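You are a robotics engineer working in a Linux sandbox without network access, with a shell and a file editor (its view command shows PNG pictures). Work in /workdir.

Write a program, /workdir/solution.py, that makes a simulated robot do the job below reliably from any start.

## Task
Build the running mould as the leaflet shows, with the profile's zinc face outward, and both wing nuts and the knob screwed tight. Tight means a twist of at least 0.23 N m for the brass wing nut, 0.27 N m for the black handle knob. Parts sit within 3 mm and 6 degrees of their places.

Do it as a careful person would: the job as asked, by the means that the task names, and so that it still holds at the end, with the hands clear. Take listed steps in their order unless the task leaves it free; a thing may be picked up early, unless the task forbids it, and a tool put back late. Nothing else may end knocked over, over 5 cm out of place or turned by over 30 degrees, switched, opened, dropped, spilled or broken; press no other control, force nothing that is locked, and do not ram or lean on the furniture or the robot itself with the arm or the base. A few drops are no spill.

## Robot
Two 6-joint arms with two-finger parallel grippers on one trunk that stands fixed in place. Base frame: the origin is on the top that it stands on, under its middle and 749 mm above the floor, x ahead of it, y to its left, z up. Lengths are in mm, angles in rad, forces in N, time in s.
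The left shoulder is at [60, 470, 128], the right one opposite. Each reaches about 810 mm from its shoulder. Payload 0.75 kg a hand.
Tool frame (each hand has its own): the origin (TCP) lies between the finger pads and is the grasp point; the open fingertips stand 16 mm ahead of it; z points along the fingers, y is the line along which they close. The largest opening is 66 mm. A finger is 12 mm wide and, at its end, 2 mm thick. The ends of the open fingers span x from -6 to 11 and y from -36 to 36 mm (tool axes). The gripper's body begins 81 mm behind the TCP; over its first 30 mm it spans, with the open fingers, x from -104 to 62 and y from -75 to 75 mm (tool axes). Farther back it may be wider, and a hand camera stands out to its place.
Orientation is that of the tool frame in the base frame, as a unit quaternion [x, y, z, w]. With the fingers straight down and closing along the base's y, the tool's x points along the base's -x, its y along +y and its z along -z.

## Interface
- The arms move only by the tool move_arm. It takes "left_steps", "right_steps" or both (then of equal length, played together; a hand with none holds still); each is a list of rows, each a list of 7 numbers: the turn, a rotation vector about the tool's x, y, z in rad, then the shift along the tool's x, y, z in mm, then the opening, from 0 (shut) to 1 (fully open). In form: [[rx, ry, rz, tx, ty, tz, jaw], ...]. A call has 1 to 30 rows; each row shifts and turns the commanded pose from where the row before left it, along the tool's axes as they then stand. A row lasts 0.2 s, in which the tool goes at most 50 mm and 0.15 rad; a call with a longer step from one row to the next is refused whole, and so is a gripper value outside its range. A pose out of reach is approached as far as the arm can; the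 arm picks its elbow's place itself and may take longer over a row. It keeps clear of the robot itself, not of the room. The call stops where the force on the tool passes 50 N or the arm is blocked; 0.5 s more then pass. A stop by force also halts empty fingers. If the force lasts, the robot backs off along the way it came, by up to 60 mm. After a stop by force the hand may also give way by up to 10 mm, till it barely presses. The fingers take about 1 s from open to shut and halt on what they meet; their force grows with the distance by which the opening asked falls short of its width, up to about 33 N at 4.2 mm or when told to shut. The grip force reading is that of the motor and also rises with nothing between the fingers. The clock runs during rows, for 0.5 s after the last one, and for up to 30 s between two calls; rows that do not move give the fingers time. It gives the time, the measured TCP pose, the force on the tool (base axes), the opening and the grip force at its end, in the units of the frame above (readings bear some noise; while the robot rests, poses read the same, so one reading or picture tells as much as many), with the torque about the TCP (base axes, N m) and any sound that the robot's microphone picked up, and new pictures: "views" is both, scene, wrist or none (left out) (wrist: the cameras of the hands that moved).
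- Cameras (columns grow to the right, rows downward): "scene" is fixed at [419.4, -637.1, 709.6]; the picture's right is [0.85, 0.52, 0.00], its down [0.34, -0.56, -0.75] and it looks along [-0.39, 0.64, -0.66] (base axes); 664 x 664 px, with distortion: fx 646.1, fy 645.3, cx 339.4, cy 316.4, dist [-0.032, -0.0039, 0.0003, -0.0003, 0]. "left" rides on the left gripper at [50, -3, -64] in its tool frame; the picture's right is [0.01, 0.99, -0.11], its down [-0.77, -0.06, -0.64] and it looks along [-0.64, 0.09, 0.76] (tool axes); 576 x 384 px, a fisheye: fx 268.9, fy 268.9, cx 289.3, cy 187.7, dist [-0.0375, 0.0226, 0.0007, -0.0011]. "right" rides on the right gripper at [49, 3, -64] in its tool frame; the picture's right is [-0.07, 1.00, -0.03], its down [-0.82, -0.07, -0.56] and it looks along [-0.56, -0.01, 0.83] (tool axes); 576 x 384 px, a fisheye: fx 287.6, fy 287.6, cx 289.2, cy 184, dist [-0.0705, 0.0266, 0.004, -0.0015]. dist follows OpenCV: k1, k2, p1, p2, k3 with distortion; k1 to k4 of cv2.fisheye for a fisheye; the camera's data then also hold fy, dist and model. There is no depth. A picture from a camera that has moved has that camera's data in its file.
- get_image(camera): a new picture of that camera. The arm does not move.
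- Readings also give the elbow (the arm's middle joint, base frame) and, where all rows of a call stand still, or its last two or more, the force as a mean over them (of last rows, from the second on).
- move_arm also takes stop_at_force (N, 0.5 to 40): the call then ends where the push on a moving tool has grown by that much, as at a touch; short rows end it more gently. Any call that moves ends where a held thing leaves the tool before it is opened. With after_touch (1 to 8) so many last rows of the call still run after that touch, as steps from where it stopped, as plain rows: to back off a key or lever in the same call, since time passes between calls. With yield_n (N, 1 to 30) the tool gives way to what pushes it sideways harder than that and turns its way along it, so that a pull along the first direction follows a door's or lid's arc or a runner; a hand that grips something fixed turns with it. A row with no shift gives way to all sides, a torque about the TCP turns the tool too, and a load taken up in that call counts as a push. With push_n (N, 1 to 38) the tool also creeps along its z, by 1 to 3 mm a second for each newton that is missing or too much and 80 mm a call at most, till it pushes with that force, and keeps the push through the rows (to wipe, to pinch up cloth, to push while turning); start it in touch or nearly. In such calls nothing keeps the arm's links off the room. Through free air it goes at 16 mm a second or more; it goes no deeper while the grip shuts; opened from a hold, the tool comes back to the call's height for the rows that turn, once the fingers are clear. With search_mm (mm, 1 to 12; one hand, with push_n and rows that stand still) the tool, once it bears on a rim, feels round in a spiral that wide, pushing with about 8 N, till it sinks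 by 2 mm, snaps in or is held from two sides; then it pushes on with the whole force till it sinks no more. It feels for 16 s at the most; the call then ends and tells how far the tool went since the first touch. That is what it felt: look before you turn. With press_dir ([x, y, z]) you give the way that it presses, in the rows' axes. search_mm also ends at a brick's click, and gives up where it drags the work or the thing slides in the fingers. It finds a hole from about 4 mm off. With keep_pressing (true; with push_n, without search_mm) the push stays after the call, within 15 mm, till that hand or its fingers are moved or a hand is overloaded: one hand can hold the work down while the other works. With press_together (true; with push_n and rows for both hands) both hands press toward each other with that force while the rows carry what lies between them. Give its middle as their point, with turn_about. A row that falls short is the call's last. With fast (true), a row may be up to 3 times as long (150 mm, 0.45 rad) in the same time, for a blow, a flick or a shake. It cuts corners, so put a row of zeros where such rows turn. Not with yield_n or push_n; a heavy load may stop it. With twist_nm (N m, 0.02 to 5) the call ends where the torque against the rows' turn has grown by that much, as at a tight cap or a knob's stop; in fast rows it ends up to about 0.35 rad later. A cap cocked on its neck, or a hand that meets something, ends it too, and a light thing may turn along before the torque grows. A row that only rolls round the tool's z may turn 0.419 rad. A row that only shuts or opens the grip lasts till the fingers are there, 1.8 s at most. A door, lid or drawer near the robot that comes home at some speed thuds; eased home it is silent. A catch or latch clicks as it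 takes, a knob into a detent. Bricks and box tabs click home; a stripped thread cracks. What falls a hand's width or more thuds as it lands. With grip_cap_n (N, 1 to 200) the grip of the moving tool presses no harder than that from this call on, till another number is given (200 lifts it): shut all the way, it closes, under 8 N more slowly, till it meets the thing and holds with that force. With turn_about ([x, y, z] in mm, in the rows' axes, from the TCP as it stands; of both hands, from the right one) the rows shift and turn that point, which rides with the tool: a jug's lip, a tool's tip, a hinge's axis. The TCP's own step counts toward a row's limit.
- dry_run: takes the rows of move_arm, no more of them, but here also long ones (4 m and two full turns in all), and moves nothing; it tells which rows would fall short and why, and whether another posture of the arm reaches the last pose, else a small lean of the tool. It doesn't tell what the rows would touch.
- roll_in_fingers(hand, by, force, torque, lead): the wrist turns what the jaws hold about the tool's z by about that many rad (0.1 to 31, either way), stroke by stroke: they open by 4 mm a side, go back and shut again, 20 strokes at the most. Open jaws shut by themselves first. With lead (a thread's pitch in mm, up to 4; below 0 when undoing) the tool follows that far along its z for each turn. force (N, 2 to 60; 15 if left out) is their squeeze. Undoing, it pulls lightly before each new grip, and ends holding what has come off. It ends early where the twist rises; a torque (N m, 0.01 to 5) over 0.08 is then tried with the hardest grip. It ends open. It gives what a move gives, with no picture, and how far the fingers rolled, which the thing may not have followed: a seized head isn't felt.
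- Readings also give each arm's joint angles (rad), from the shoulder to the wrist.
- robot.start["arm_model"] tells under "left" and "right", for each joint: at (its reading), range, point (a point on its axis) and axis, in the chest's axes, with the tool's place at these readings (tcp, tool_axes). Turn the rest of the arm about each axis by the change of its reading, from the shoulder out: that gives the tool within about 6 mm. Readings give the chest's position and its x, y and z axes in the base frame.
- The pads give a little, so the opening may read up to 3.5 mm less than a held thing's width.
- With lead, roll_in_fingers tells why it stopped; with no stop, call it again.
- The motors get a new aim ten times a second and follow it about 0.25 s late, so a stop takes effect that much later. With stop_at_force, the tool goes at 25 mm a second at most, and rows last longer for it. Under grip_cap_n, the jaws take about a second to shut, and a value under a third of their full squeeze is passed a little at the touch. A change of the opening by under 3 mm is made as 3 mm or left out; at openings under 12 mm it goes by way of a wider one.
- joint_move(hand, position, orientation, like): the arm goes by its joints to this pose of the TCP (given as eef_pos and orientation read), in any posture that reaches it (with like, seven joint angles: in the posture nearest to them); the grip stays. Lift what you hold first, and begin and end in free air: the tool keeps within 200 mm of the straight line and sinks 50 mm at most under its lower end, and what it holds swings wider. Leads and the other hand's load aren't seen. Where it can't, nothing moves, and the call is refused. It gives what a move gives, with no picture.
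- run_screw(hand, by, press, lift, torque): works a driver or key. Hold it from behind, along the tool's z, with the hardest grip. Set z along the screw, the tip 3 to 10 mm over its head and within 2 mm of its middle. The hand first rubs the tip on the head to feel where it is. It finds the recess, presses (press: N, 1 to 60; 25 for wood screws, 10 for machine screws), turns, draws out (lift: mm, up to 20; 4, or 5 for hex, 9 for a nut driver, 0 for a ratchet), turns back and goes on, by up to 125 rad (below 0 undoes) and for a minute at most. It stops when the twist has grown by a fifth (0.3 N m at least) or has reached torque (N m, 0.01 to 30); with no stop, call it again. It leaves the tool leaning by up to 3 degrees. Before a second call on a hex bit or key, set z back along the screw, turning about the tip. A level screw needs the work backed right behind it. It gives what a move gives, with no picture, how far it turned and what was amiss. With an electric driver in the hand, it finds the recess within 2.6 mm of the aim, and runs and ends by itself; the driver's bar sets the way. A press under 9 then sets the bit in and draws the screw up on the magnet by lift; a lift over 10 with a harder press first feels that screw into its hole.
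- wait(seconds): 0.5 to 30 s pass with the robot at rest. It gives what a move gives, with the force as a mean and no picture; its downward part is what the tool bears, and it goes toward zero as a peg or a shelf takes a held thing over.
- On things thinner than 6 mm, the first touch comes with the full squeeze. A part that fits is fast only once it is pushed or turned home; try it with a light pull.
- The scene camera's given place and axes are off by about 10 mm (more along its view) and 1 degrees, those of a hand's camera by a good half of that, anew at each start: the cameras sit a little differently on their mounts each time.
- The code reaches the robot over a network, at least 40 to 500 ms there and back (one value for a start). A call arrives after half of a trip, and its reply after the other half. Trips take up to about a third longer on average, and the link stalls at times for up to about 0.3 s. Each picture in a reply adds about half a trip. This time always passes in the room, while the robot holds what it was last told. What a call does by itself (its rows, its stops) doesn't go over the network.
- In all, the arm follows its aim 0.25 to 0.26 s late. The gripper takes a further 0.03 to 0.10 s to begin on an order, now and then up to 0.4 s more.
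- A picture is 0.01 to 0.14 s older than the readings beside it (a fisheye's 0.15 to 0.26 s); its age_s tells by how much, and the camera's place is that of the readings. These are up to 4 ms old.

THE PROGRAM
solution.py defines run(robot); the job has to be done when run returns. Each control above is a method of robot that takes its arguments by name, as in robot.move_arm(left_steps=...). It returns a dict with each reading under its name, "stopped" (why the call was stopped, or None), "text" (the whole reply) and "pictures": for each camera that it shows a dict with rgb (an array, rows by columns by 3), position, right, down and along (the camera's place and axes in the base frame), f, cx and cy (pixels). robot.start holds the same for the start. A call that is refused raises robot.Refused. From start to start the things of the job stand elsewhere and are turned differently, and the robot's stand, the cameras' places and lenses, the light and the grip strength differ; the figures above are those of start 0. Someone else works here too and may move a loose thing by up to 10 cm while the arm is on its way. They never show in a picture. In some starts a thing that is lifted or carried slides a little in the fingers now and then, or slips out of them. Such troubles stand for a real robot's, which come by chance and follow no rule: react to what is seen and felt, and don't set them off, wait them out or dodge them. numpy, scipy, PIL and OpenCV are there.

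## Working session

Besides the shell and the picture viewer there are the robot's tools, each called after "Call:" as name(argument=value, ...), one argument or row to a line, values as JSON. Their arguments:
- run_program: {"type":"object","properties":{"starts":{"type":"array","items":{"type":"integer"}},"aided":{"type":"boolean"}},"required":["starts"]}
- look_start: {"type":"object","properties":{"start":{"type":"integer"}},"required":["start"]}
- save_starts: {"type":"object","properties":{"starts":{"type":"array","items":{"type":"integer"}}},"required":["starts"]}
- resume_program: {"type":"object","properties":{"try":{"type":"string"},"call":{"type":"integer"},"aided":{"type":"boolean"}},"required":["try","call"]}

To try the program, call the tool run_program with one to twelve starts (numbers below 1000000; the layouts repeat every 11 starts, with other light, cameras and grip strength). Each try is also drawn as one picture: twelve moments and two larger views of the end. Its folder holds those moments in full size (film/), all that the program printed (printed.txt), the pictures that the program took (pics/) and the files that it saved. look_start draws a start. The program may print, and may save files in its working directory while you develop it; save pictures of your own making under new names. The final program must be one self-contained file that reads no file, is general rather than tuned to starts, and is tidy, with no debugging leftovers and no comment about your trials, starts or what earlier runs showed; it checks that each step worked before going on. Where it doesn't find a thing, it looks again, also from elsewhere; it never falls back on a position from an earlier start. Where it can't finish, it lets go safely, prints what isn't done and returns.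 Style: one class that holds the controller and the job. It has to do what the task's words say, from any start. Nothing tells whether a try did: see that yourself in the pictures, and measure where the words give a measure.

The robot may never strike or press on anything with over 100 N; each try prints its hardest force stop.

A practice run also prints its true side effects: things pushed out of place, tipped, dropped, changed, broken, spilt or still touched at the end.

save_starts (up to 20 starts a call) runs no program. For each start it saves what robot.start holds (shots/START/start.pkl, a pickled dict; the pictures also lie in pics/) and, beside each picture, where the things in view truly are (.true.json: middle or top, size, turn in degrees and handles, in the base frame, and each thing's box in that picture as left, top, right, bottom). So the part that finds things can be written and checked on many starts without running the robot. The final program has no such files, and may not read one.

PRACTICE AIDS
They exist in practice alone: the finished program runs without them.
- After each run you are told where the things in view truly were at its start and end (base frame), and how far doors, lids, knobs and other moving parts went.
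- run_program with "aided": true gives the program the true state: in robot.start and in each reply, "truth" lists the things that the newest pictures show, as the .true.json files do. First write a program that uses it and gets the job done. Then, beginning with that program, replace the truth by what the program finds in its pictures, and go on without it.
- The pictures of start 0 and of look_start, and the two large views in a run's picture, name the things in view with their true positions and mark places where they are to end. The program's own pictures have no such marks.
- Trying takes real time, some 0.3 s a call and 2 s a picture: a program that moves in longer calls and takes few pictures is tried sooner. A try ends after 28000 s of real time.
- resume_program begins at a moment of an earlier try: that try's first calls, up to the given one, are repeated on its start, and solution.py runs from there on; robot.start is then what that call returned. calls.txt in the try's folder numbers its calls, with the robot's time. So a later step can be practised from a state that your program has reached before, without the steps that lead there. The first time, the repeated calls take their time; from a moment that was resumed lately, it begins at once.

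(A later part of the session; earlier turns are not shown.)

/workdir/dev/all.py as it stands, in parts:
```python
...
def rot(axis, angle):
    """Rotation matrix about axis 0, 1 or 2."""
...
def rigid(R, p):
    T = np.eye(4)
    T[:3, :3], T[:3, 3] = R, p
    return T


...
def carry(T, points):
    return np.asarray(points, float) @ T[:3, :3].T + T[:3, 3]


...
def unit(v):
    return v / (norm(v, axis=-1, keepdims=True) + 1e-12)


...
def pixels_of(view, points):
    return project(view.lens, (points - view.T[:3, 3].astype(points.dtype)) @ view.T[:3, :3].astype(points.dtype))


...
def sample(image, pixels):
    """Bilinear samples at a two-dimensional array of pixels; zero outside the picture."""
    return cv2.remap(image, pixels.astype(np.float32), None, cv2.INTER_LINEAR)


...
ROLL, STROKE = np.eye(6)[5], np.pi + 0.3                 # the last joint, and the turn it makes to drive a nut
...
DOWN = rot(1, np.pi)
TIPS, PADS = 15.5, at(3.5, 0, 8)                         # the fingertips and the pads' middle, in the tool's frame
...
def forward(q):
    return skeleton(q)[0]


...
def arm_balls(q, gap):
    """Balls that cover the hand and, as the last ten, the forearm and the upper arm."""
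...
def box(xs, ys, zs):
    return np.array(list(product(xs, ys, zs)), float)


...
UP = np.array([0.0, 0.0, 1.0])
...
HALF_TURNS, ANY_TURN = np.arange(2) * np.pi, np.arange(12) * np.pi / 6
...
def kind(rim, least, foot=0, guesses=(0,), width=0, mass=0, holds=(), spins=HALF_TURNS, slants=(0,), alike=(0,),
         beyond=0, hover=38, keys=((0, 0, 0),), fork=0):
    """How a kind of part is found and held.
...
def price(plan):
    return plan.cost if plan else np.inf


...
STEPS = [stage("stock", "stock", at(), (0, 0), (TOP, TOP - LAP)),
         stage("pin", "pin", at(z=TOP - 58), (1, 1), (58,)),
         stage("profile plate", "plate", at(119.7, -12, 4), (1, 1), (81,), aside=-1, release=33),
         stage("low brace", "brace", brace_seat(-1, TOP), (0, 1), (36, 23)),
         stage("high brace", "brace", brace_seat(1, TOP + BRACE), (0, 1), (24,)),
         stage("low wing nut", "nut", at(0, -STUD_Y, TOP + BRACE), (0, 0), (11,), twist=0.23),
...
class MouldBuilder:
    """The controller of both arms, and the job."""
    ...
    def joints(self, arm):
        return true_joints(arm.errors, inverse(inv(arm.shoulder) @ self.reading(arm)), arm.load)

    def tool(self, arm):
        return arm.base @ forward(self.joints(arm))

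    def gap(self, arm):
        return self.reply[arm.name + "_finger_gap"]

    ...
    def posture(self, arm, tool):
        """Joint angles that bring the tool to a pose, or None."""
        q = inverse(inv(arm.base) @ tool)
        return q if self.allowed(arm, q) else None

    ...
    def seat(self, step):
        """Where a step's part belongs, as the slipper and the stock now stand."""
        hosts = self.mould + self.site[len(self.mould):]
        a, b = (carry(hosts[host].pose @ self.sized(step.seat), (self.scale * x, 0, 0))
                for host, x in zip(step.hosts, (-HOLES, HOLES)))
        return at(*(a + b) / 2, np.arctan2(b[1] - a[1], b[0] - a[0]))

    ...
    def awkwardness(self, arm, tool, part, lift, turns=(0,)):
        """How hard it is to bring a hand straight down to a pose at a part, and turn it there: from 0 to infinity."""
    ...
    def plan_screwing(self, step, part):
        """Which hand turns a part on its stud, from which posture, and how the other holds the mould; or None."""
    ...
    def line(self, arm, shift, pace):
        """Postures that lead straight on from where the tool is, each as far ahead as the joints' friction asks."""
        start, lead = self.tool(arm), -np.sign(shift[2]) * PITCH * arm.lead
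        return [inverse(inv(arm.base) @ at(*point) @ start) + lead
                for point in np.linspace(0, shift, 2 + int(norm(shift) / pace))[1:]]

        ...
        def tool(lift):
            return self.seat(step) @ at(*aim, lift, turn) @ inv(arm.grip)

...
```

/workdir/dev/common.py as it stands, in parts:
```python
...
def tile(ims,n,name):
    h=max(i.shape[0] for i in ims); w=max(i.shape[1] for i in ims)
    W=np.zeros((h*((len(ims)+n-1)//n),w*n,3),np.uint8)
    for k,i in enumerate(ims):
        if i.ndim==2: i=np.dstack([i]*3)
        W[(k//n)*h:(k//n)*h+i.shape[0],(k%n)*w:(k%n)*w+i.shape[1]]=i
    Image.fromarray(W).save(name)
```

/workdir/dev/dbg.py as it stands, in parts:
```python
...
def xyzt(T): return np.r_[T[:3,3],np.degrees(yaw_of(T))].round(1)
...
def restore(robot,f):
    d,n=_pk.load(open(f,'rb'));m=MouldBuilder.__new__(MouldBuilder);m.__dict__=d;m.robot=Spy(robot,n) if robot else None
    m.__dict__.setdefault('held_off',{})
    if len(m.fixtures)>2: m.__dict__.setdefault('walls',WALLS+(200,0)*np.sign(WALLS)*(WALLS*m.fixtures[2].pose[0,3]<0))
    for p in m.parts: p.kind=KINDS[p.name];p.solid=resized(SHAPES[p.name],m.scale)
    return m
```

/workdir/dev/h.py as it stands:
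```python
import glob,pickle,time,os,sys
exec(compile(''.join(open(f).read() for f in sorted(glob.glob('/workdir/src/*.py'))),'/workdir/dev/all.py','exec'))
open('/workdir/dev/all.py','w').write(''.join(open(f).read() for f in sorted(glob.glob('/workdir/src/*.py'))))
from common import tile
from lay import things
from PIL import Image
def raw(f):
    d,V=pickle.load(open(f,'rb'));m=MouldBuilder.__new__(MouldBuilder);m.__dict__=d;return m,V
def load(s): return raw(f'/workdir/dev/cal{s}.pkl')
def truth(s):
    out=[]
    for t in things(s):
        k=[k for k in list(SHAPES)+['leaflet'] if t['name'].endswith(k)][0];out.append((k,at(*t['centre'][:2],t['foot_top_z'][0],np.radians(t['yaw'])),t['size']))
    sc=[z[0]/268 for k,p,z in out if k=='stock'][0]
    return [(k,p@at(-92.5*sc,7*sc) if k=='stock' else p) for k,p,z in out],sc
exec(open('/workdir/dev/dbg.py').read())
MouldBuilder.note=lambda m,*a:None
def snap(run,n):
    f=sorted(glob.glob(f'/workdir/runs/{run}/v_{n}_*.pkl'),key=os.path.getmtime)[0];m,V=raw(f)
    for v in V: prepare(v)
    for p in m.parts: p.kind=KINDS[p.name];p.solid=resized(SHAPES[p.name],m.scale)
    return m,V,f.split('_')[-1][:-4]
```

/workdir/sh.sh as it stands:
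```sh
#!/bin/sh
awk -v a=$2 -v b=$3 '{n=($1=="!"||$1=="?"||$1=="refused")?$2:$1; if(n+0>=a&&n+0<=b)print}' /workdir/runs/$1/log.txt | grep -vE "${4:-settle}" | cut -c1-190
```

```bash
cd /workdir && grep -vE "settle|follow|lower|stroke" runs/040_start58/log.txt | awk '!($2=="p") || (++k%3==0)' | cut -c1-330 | head -90
```

```text
  1177 screwing right 0.51 [19.7 -74.5 99.8] 20.00
  1184 TRUE slipper [303.0, -18.0, 56.0] yaw 179.00 tilt 0
  1184 TRUE stock [212.0, -11.0, 57.0] yaw 180.00 tilt 0
  1184 TRUE plate [185.0, -6.0, 53.0] yaw 180.00 tilt 0
  1184 TRUE pin [303.0, -18.0, 60.0] yaw -75.00 tilt 0
  1184 TRUE brace [221.0, -61.0, 99.0] yaw -28.00 tilt 0
  1184 TRUE brace [222.0, 25.0, 87.0] yaw 27.00 tilt 0
  1184 TRUE nut [301.0, -105.0, 114.0] yaw -20.00 tilt 0
  1184 TRUE nut [304.0, 68.0, 102.0] yaw 68.00 tilt 0
  1184 TRUE knob [140.0, -18.0, 138.0] yaw -14.00 tilt 0
  1184 TRUE block [112.0, 223.0, 9.0] yaw 95.00 tilt 0
  1196 grip 24.40 25.47 33.30
  1200 TRUE leaflet [-272.0, -41.0, 133.0] yaw 97.00 tilt 0
   ! 1264 move_arm stopped in row 22 (right hand): the torque grew by the amount asked; the commanded pose is now the measured one
  1264 idle 0.13
  1264 [{'name': 'slotted beech slipper', 'centre': [302.0, -19.0, 56.0], 'size': [39.0, 216.0, 118.0], 'yaw': 179.0, 'tilt': 0, 'foot_top_z': [-2.0, 115.0]}, {'name': 'notched pine stock', 'centre': [211.0, -11.0, 57.0], 'size': [263.0, 31.0, 119.0], 'yaw': 179.0, 'tilt': 0, 'foot_top_z': [-2.0, 117.0]}, {'name': 'zinc profile 
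  1266 shut yaw -153.0 hand -173.2 in tool [0.1 -3.2 17.5] gap 34.6 tw -0.26 F [-0.7 5.6 -2.4]
  1269 p yaw -158.0 hand -178.4 in tool [-0.3 -2.5 17.4] gap 34.6 tw 0.40 F [-0.4 1.3 -0.4]
  1272 p yaw -164.0 hand 174.9 in tool [-0.5 -2.7 17.4] gap 34.6 tw 0.43 F [-0.4 2.6 -0.2]
  1276 p yaw -171.0 hand 167.9 in tool [-0.9 -2.9 17.3] gap 34.6 tw 0.45 F [-1.7 0.6 -0.2]
  1279 p yaw -178.0 hand 161.2 in tool [-1.7 -3.2 17.5] gap 34.6 tw 0.47 F [-0.7 -3.0 -0.4]
  1282 p yaw 175.0 hand 154.3 in tool [-2.1 -3.0 17.5] gap 34.6 tw 0.51 F [-1.3 -3.7 -0.2]
  1286 p yaw 168.0 hand 147.3 in tool [-2.9 -3.6 17.6] gap 34.6 tw 0.49 F [-1.1 -3.1 0.6]
  1289 p yaw 161.0 hand 140.6 in tool [-3.3 -3.4 17.7] gap 34.6 tw 0.54 F [-1.0 -3.8 0.1]
  1293 p yaw 154.0 hand 133.6 in tool [-3.5 -3.1 16.8] gap 34.6 tw 0.58 F [-4.1 -3.4 0.2]
  1296 end yaw 150.0 hand 129.3 in tool [-3.7 -3.0 16.8] gap 34.6 tw 0.63 F [-1.9 -1.5 -0.0]
  1298 open yaw 150.0 hand 128.1 in tool [-3.8 -2.3 17.8] gap 55.4 tw 0.09 F [3.1 3.6 -1.2]
  1301 RETIGHTEN
  1303 shut yaw 150.0 hand -30.0 in tool [0.1 3.6 17.6] gap 34.6 tw 0.11 F [0.1 0.4 0.8]
  1304 p yaw 150.0 hand -30.0 in tool [0.1 3.6 17.6] gap 34.6 tw 0.33 F [0.9 1.1 -0.7]
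  1307 p yaw 149.0 hand -31.3 in tool [-0.3 2.7 17.6] gap 34.6 tw 0.62 F [1.3 2.2 0.0]
  1308 end yaw 149.0 hand -31.3 in tool [-0.3 2.7 17.6] gap 34.6 tw 0.62 F [1.3 2.2 0.0]
  1310 open yaw 149.0 hand -32.4 in tool [-0.5 1.9 17.8] gap 55.8 tw 0.11 F [0.1 1.4 3.4]
  1313 LOOSEN
  1315 shut yaw 149.0 hand 158.2 in tool [1.0 -2.5 17.7] gap 34.6 tw 0.05 F [1.7 2.8 -0.3]
  1318 p yaw 161.0 hand 170.5 in tool [1.5 -2.3 17.8] gap 34.6 tw -0.54 F [1.2 7.3 -1.1]
  1321 p yaw 175.0 hand -175.8 in tool [2.1 -3.0 17.8] gap 34.6 tw -0.46 F [-0.9 7.5 -2.0]
  1325 p yaw -171.0 hand -161.6 in tool [2.8 -2.4 17.8] gap 34.6 tw -0.42 F [-2.3 8.8 -1.1]
  1328 p yaw -157.0 hand -147.5 in tool [3.2 -1.7 18.0] gap 34.6 tw -0.32 F [2.8 -1.3 -0.0]
  1331 p yaw -144.0 hand -134.1 in tool [3.7 -1.0 17.0] gap 34.6 tw -0.38 F [-5.0 5.3 -0.2]
  1335 p yaw -130.0 hand -120.1 in tool [5.1 -0.9 18.0] gap 34.6 tw -0.26 F [-7.7 4.9 -0.9]
  1338 p yaw -116.0 hand -106.7 in tool [5.0 0.2 18.0] gap 34.6 tw -0.23 F [-5.6 1.7 0.8]
  1342 p yaw -103.0 hand -92.8 in tool [4.7 1.2 18.0] gap 34.6 tw -0.19 F [-5.7 0.3 -0.8]
  1343 end yaw -103.0 hand -92.8 in tool [4.7 1.2 18.0] gap 34.6 tw -0.19 F [-5.7 0.3 -0.8]
  1345 open yaw -103.0 hand -92.2 in tool [4.6 1.7 17.9] gap 55.4 tw -0.12 F [-4.6 -0.0 0.7]
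  1348 CENTRED
  1351 shut yaw -103.0 hand -30.2 in tool [0.6 3.5 18.3] gap 34.6 tw 0.10 F [-0.6 -1.8 -0.4]
  1354 p yaw -109.0 hand -36.9 in tool [1.1 3.3 17.9] gap 34.6 tw 0.22 F [6.3 9.3 1.7]
  1357 p yaw -116.0 hand -43.4 in tool [1.4 3.1 17.8] gap 34.6 tw 0.24 F [6.7 8.0 1.8]
  1361 p yaw -123.0 hand -50.0 in tool [2.0 2.9 17.9] gap 34.6 tw 0.22 F [9.2 9.3 2.2]
  1364 p yaw -129.0 hand -57.1 in tool [2.4 2.8 18.0] gap 34.6 tw 0.31 F [3.1 2.1 0.6]
  1367 p yaw -136.0 hand -63.9 in tool [2.9 2.6 18.1] gap 34.6 tw 0.31 F [2.7 1.9 -0.4]
  1371 p yaw -143.0 hand -70.5 in tool [3.2 2.3 18.0] gap 34.6 tw 0.39 F [2.9 1.8 -0.4]
  1374 p yaw -150.0 hand -77.3 in tool [2.8 1.7 18.1] gap 34.6 tw 0.38 F [7.9 2.9 0.4]
  1378 p yaw -157.0 hand -84.3 in tool [3.2 1.4 18.2] gap 34.6 tw 0.41 F [8.8 2.1 0.4]
  1381 p yaw -163.0 hand -90.8 in tool [3.4 1.2 18.1] gap 34.6 tw 0.43 F [7.2 1.7 0.3]
  1384 p yaw -170.0 hand -97.2 in tool [3.7 0.8 18.3] gap 34.6 tw 0.44 F [10.8 0.6 -0.4]
  1388 p yaw -176.0 hand -104.1 in tool [3.1 0.5 18.3] gap 34.6 tw 0.46 F [11.9 -1.4 0.2]
  1391 p yaw 177.0 hand -111.0 in tool [3.3 -0.0 18.3] gap 34.6 tw 0.47 F [5.0 -1.0 0.0]
  1394 p yaw 170.0 hand -117.8 in tool [3.4 -0.5 18.2] gap 34.6 tw 0.50 F [3.6 0.1 0.9]
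  1398 p yaw 163.0 hand -124.5 in tool [3.6 -0.9 18.2] gap 34.6 tw 0.53 F [1.0 1.1 -0.8]
  1401 p yaw 157.0 hand -131.3 in tool [3.6 -1.4 18.3] gap 34.6 tw 0.55 F [6.6 -3.5 0.5]
  1405 p yaw 150.0 hand -138.0 in tool [3.4 -1.8 18.3] gap 34.6 tw 0.59 F [6.2 -5.2 -0.0]
  1408 p yaw 143.0 hand -145.2 in tool [3.2 -2.2 18.3] gap 34.6 tw 0.55 F [-1.1 2.6 0.6]
  1411 p yaw 137.0 hand -151.5 in tool [2.5 -1.9 18.0] gap 34.6 tw 0.68 F [-3.0 6.6 -0.1]
  1415 p yaw 130.0 hand -158.2 in tool [2.2 -2.0 18.0] gap 34.6 tw 0.67 F [1.0 1.2 0.1]
  1418 end yaw 125.0 hand -163.0 in tool [2.0 -2.3 18.0] gap 34.6 tw 0.76 F [0.3 2.3 0.8]
  1420 open yaw 125.0 hand -164.6 in tool [7.1 -0.1 17.8] gap 55.8 tw 0.13 F [-4.4 9.2 -0.6]
```

```bash
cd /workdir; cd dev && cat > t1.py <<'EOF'
from h import *
import re
L=open('/workdir/runs/038_start62/log.txt').read()
print([l for l in L.split('\n') if 'screwing' in l or ' site ' in l])
ns=re.findall(r'(\d+) == checkpoint before screw',L)
for n in (ns[4],ns[5]):
    m=restore(None,f'/workdir/runs/038_start62/ck_{n}.pkl');MouldBuilder.meets_base=lambda *a:False
    step=STEPS[7];part=m.errand.part;stud=m.seat(step);print(n,xyzt(m.mould[0].pose),xyzt(stud),price(m.plan_screwing(step,part)))
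    height = TIPS + m.scale * part.kind.holds[0][2] -part.kind.beyond
    for arm in m.arms:
        print(arm.name,norm((stud-arm.base)[:2,3]).round(),[round(float(m.awkwardness(arm,stud @ rigid(rot(2, yaw) @ DOWN, (0, 0, height)),part,40,np.linspace(0, STROKE + 0.3, 7))),1) for yaw in ANY_TURN],
           [m.posture(arm,stud @ rigid(DOWN@rot(2,1), (0, 0, height+z))) is not None for z in (0,20,30,40)])
EOF
python3 t1.py
```

```text
['  130 site [230.0 -30.0 -5.5 150.0]', '  1157 screwing left 0.37 [0.0 111.2 80.6] 30.00', '  1285 screwing left 0.36 [-0.0 111.2 80.6] 30.00', '  1363 screwing left 0.36 [0.0 111.2 80.6] 30.00', '  1451 screwing left 0.36 [0.0 111.2 80.6] 30.00', '  1608 screwing left 0.34 [0.0 111.2 80.6] 30.00', '  1762 screwing right 0.31 [0.0 -109.0 81.4] 20.00', '  1930 screwing right 0.75 [21.2 -77.5 102.1] 20.00']
1930 [228.  -29.2  -6.3 148.7] [ 85.8  56.  103.1 149. ] 0.7536476817494587
left 416.0 [inf, inf, inf, inf, inf, inf, inf, inf, inf, inf, inf, inf] [False, False, False, False]
right 528.0 [0.3, 3.1, inf, inf, inf, inf, inf, inf, inf, inf, inf, inf] [True, True, True, True]
2399 [206.7 -20.2  -5.1 143.7] [ 72.7  78.2 104.3 143.8] inf
left 393.0 [inf, inf, inf, inf, inf, inf, inf, inf, inf, inf, inf, inf] [False, False, False, False]
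right 550.0 [inf, inf, inf, inf, inf, inf, inf, inf, inf, inf, inf, inf] [True, True, False, False]
```

```bash
cd /workdir && for r in runs/03[178]_start*; do s=$(grep " scale " $r/log.txt | awk '{print $3}'|tail -1); grep -E " (grip|tight) 3[0-9]\." $r/log.txt | awk -v s=$s '$2=="grip"{w=$4} $2=="tight"{printf "%.1f ", $3-g} $2=="grip" && $4/s>37.3 && $4/s<38.7 {g=$4}'; done; echo; grep -h " grip " runs/03[78]_start*/log.txt | awk '{print $5}' | sort -n | sed -n '1p;5p;20p;$p'; ./sh.sh 038_start55 380 760 "settle|follow|lower|watcher|off |rest|TRUE [^b]" | cut -c1-150 | head -50
```

```text
-3.1 -2.8 -3.1 -2.7 -2.6 -2.7 -3.1 -2.8 -3.0 -2.5 -2.8 -2.7 -2.7 -2.6 -3.0 -2.7 -2.8 -3.1 -2.9 -2.6 -2.8 -3.2 -2.8 -2.8 -2.9 -2.8 -2.6 -2.6 -2.6 -2.8 -2.9 
29.60
30.00
30.80
33.80
  417 == checkpoint inserted stock t 449.70 cpu 89
  424 == checkpoint stock t 458.30 cpu 90
  445 grip 17.40 18.61 33.30
  448 sunk -0.37
  448 take pin None left tilt 0.00 0.06
  489 == checkpoint inserted pin t 530.00 cpu 93
  496 == checkpoint pin t 538.90 cpu 94
  522 grip 4.60 5.26 32.90
  533 sunk -1.15
  533 take plate None left tilt 0.00 0.43
  604 == checkpoint inserted profile plate t 661.80 cpu 100
  611 == checkpoint profile plate t 670.80 cpu 102
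  630 grip 26.40 27.34 32.90
  633 TRUE brace [78.0, -233.0, 41.0] yaw -156.00 tilt 0
  633 sunk -0.76
  633 take brace None right tilt 0.00 0.15
  641 TRUE brace [128.0, -21.0, 138.0] yaw -122.00 tilt 1
  653 TRUE brace [127.0, -21.0, 128.0] yaw -121.00 tilt 0
  682 TRUE brace [128.0, -21.0, 116.0] yaw -121.00 tilt 1
  682 TRUE brace [-25.0, -332.0, -3.0] yaw -179.00 tilt 0
  689 TRUE brace [129.0, -21.0, 103.0] yaw -121.00 tilt 1
  699 TRUE brace [129.0, -21.0, 86.0] yaw -121.00 tilt 0
  701 == checkpoint inserted low brace t 772.50 cpu 109
  708 == checkpoint low brace t 781.70 cpu 110
  753 dragged [-25.3 -270.8 7.2] [8.5 -28.4 34.1]
  759 MISHAP the brace isn't where it should be
  759 == checkpoint mishap t 824.90 cpu 111
```

```bash
cd /workdir && grep -n "MISHAP" runs/038_start60/log.txt; ./sh.sh 038_start60 960 1150 "follow|watcher|off |rest|TRUE [^n]" | cut -c1-130 | grep -vE "settle" | head -60
```

```text
370:  489 MISHAP the brace has slipped out of the fingers
632:  975 MISHAP the fingers don't get round the nut
648:  1042 MISHAP the fingers don't get round the nut
663:  1104 MISHAP the fingers don't get round the nut
  969 lower [93.8 50.6 20.4] [0.4 3.2 4.0]
  970 lower [93.6 50.4 15.8] [-0.7 1.9 3.7]
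  971 lower [93.6 50.4 10.7] [0.1 2.7 3.2]
  972 lower [93.8 51.2 5.7] [0.5 3.0 3.2]
  973 lower [93.6 51.2 4.2] [0.1 5.7 8.8]
  974 lower [93.8 51.4 4.1] [0.1 5.3 13.6]
  975 MISHAP the fingers don't get round the nut
  975 == checkpoint mishap t 1686.00 cpu 112
  1003 relocated slipper [229.8 -16.0 -4.9 -149.3]
  1021 relocated nut [90.1 45.6 -4.5 43.5]
  1036 lower [93.0 51.1 20.0] [0.5 3.1 3.6]
  1037 lower [93.0 50.4 16.0] [0.0 2.1 2.9]
  1038 lower [92.7 50.6 11.1] [-0.2 2.9 3.5]
  1039 lower [92.9 50.5 5.3] [-0.7 -1.6 1.8]
  1040 lower [93.0 50.9 4.3] [0.2 3.6 7.2]
  1041 lower [93.2 51.2 4.2] [-0.7 6.7 12.5]
  1042 MISHAP the fingers don't get round the nut
  1042 == checkpoint mishap t 1824.50 cpu 114
  1068 relocated slipper [229.7 -15.9 -5.0 -149.3]
  1087 relocated nut [90.2 45.7 -4.5 44.4]
  1099 lower [93.9 52.3 16.6] [-0.2 -1.1 2.9]
  1100 lower [94.3 52.9 11.3] [0.7 -0.7 2.5]
  1101 lower [94.4 52.6 6.3] [1.0 -1.2 3.2]
  1102 lower [94.9 50.8 5.0] [-0.6 1.3 8.3]
  1103 lower [95.3 49.6 4.6] [-1.1 4.5 13.0]
  1104 MISHAP the fingers don't get round the nut
  1104 == checkpoint mishap t 1935.70 cpu 116
  1131 relocated slipper [229.9 -16.1 -5.0 -149.3]
  1149 relocated nut [90.0 45.6 -4.5 43.4]
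```

```bash
cd /workdir/dev && cat > t2.py <<'EOF'
from h import *
for n in (975,1042,1104):
    m=restore(None,f'/workdir/runs/038_start60/ck_{n}.pkl');arm=m.errand.arm;T=m.tool(arm)
    for p in m.parts:
        if p is m.errand.part: continue
        P=carry(inv(T)@p.pose,p.solid.points);B=arm_balls(m.joints(arm),m.gap(arm))[:-10];B[:,:3]=carry(inv(forward(m.joints(arm))),B[:,:3])
        D=cdist(P,B[:,:3])-B[:,3];i,j=np.unravel_index(D.argmin(),D.shape)
        if D.min()<16: print(n,arm.name,p.name,'%.1f'%D.min(),P[i].round(),B[j].round())
        k=(P[:,2]<-79)&(abs(P[:,1])<78)&(P[:,0]>-106)&(P[:,0]<64)
        if k.any(): Q=P[k];print('    in box',p.name,Q[np.argsort(abs(Q[:,0]))[::max(1,len(Q)//5)]].round().tolist())
EOF
python3 t2.py
```

```text
975 right brace 8.6 [-10. -63. -72.] [   0.  -50. -105.   28.]
    in box brace [[-50.0, -53.0, -79.0], [-55.0, -51.0, -80.0], [-58.0, -60.0, -81.0], [-61.0, -62.0, -81.0], [-68.0, -52.0, -83.0], [-73.0, -72.0, -82.0]]
    in box slipper [[-53.0, -62.0, -89.0], [-54.0, -62.0, -82.0], [-55.0, -60.0, -79.0], [-57.0, -65.0, -79.0], [-58.0, -59.0, -80.0], [-60.0, -61.0, -80.0]]
975 right block 6.8 [-8. 28. -4.] [ 0. 18. -7.  6.]
975 right nut 13.9 [-40. -57. -96.] [   0.  -50. -105.   28.]
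    in box nut [[-40.0, -57.0, -96.0], [-50.0, -61.0, -81.0], [-53.0, -55.0, -87.0], [-59.0, -65.0, -90.0], [-63.0, -66.0, -82.0], [-69.0, -67.0, -92.0]]
1042 right brace 9.2 [-11. -64. -72.] [  -0.  -50. -105.   28.]
    in box brace [[-51.0, -54.0, -79.0], [-56.0, -67.0, -80.0], [-59.0, -76.0, -81.0], [-62.0, -65.0, -81.0], [-70.0, -56.0, -83.0], [-74.0, -73.0, -79.0]]
    in box slipper [[-54.0, -63.0, -89.0], [-55.0, -63.0, -82.0], [-56.0, -66.0, -89.0], [-58.0, -66.0, -79.0], [-59.0, -60.0, -80.0], [-61.0, -62.0, -80.0]]
1042 right block 7.5 [-9. 28. -3.] [-0. 19. -7.  6.]
1042 right nut 14.9 [-41. -57. -96.] [  -0.  -50. -105.   28.]
    in box nut [[-41.0, -58.0, -95.0], [-50.0, -61.0, -81.0], [-54.0, -69.0, -80.0], [-60.0, -66.0, -90.0], [-64.0, -59.0, -84.0], [-70.0, -68.0, -92.0]]
1104 left brace 8.7 [ -2. -65. -70.] [  7. -32. -64.  26.]
    in box brace [[-57.0, -66.0, -79.0], [-59.0, -59.0, -79.0], [-61.0, -61.0, -80.0], [-66.0, -72.0, -81.0], [-70.0, -59.0, -81.0]]
    in box slipper [[-53.0, -61.0, -87.0], [-54.0, -63.0, -88.0], [-55.0, -64.0, -83.0], [-56.0, -63.0, -90.0], [-58.0, -59.0, -88.0], [-59.0, -63.0, -81.0]]
1104 left block 7.5 [-9. 28. -3.] [-0. 18. -7.  6.]
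1104 left nut 14.0 [-40. -56. -95.] [   0.  -50. -105.   28.]
    in box nut [[-40.0, -56.0, -94.0], [-49.0, -60.0, -89.0], [-54.0, -54.0, -81.0], [-59.0, -63.0, -89.0], [-63.0, -66.0, -81.0]]
```

```bash
cd /workdir/dev && cat > t3.py <<'EOF'
from h import *
C=[]
for run in ('038_start60','038_start57','038_start64','038_start59'):
  for f in glob.glob(f'/workdir/runs/{run}/v_*.pkl'):
    m,V=raw(f)
    if len(V)==2 and V[0].arm is not V[1].arm:
        T=m.tool(V[0].arm);e=carry(inv(T),V[1].T[:3,3]);px=pixels_of(V[1],carry(T,box((-20,20),(-75,75),(-70,-110))))
        if (px>15).all() and (px<(560,370)).all(): C.append((f,e-(0,0,-80)))
pick=[max(C,key=lambda c:unit(c[1])@d) for d in ([-1,0,0],[1,0,0],[0,1,0],[0,-1,0])]
ims=[]
for f,e in pick:
    m,V=raw(f);v=V[1];a=V[0].arm;T=m.tool(a);print(e.round(),m.gap(a))
    d=unit(e);u=unit(np.cross(d,UP));w=np.cross(d,u)
    X,Y=np.meshgrid(np.arange(-130,130,.4),np.arange(-110,110,.4));G=np.array([0,0,-80])+X[...,None]*u-Y[...,None]*w
    im=sample((255*(v.lens['rgb']/255)**.45).astype(np.uint8),pixels_of(v,carry(T,G)))
    B=arm_balls(m.joints(a),m.gap(a))[:-10];B[:,:3]=carry(inv(forward(m.joints(a))),B[:,:3])-(0,0,-80)
    for b in B:
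        k=norm(e)/(norm(e)-b[:3]@d);cv2.circle(im,(int((k*b[:3]@u+130)/.4),int((-k*b[:3]@w+110)/.4)),int(k*b[3]/.4),(0,255,255),1)
    for b in box((0,),(-75,75),(-1,)).tolist()+[(-10,-63+13-m.gap(a)/2,8),(-10,63-13+m.gap(a)/2,8)]:
        b=np.array(b);k=norm(e)/(norm(e)-b@d);cv2.circle(im,(int((k*b@u+130)/.4),int((-k*b@w+110)/.4)),4,(255,0,0),-1)
    ims.append(im)
tile(ims,2,'a.png')
EOF
python3 t3.py
```

```text
[-140.   83.   93.] 14.7
[183.  93. -19.] 23.4
[-31. 172.  25.] 15.4
[  34. -179.   33.] 14.7
```

View /workdir/dev/a.png

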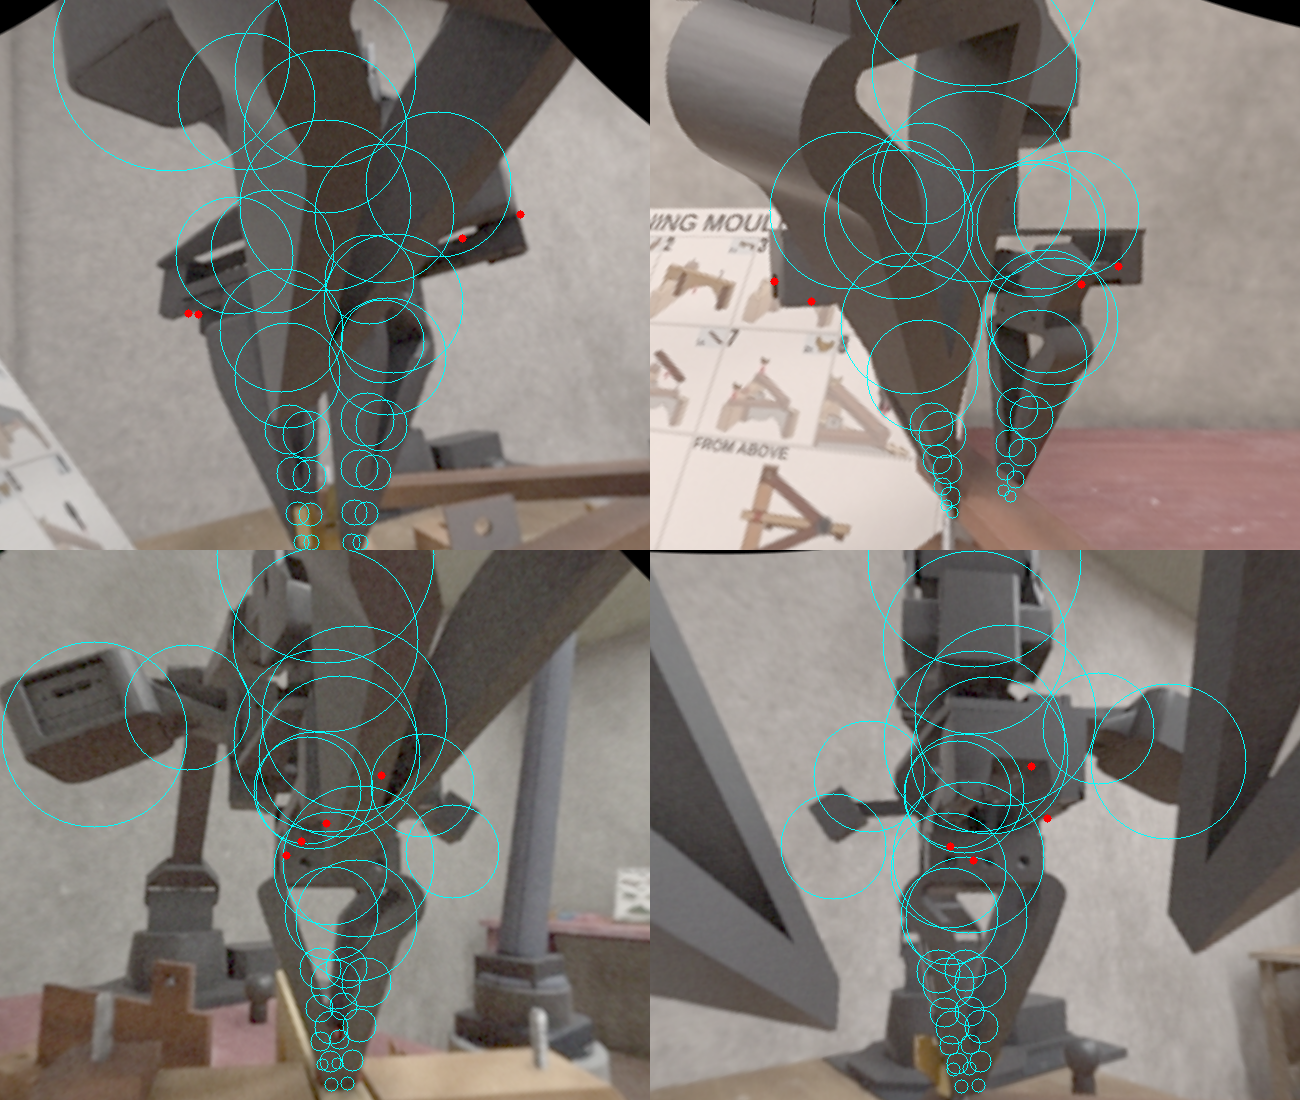

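```bash
cd /workdir/dev && python3 - <<'EOF'
s=open('t3.py').read()
i=s.index("    B=arm_balls");j=s.index("    ims.append")
s=s[:i]+'''    P=box((-28,14),(-72,72),(-72,-94))-(0,0,-80);k=norm(e)/(norm(e)-P@d);p=np.c_[(k*(P@u)+130)/.4,(-k*(P@w)+50)/.4].astype(int)
    for i in range(8):
        for b in (1,2,4):
            if i&b: cv2.line(im,p[i],p[i^b],(0,255,255),1)
    cv2.circle(im,p[4],4,(255,0,0),-1);cv2.circle(im,p[6],4,(255,0,0),-1)
'''+s[j:]
s=s.replace("np.arange(-110,110,.4)","np.arange(-50,50,.4)")
open('t3.py','w').write(s)
EOF
python3 t3.py
```

```text
[-140.   83.   93.] 14.7
[183.  93. -19.] 23.4
[-31. 172.  25.] 15.4
[  34. -179.   33.] 14.7
```

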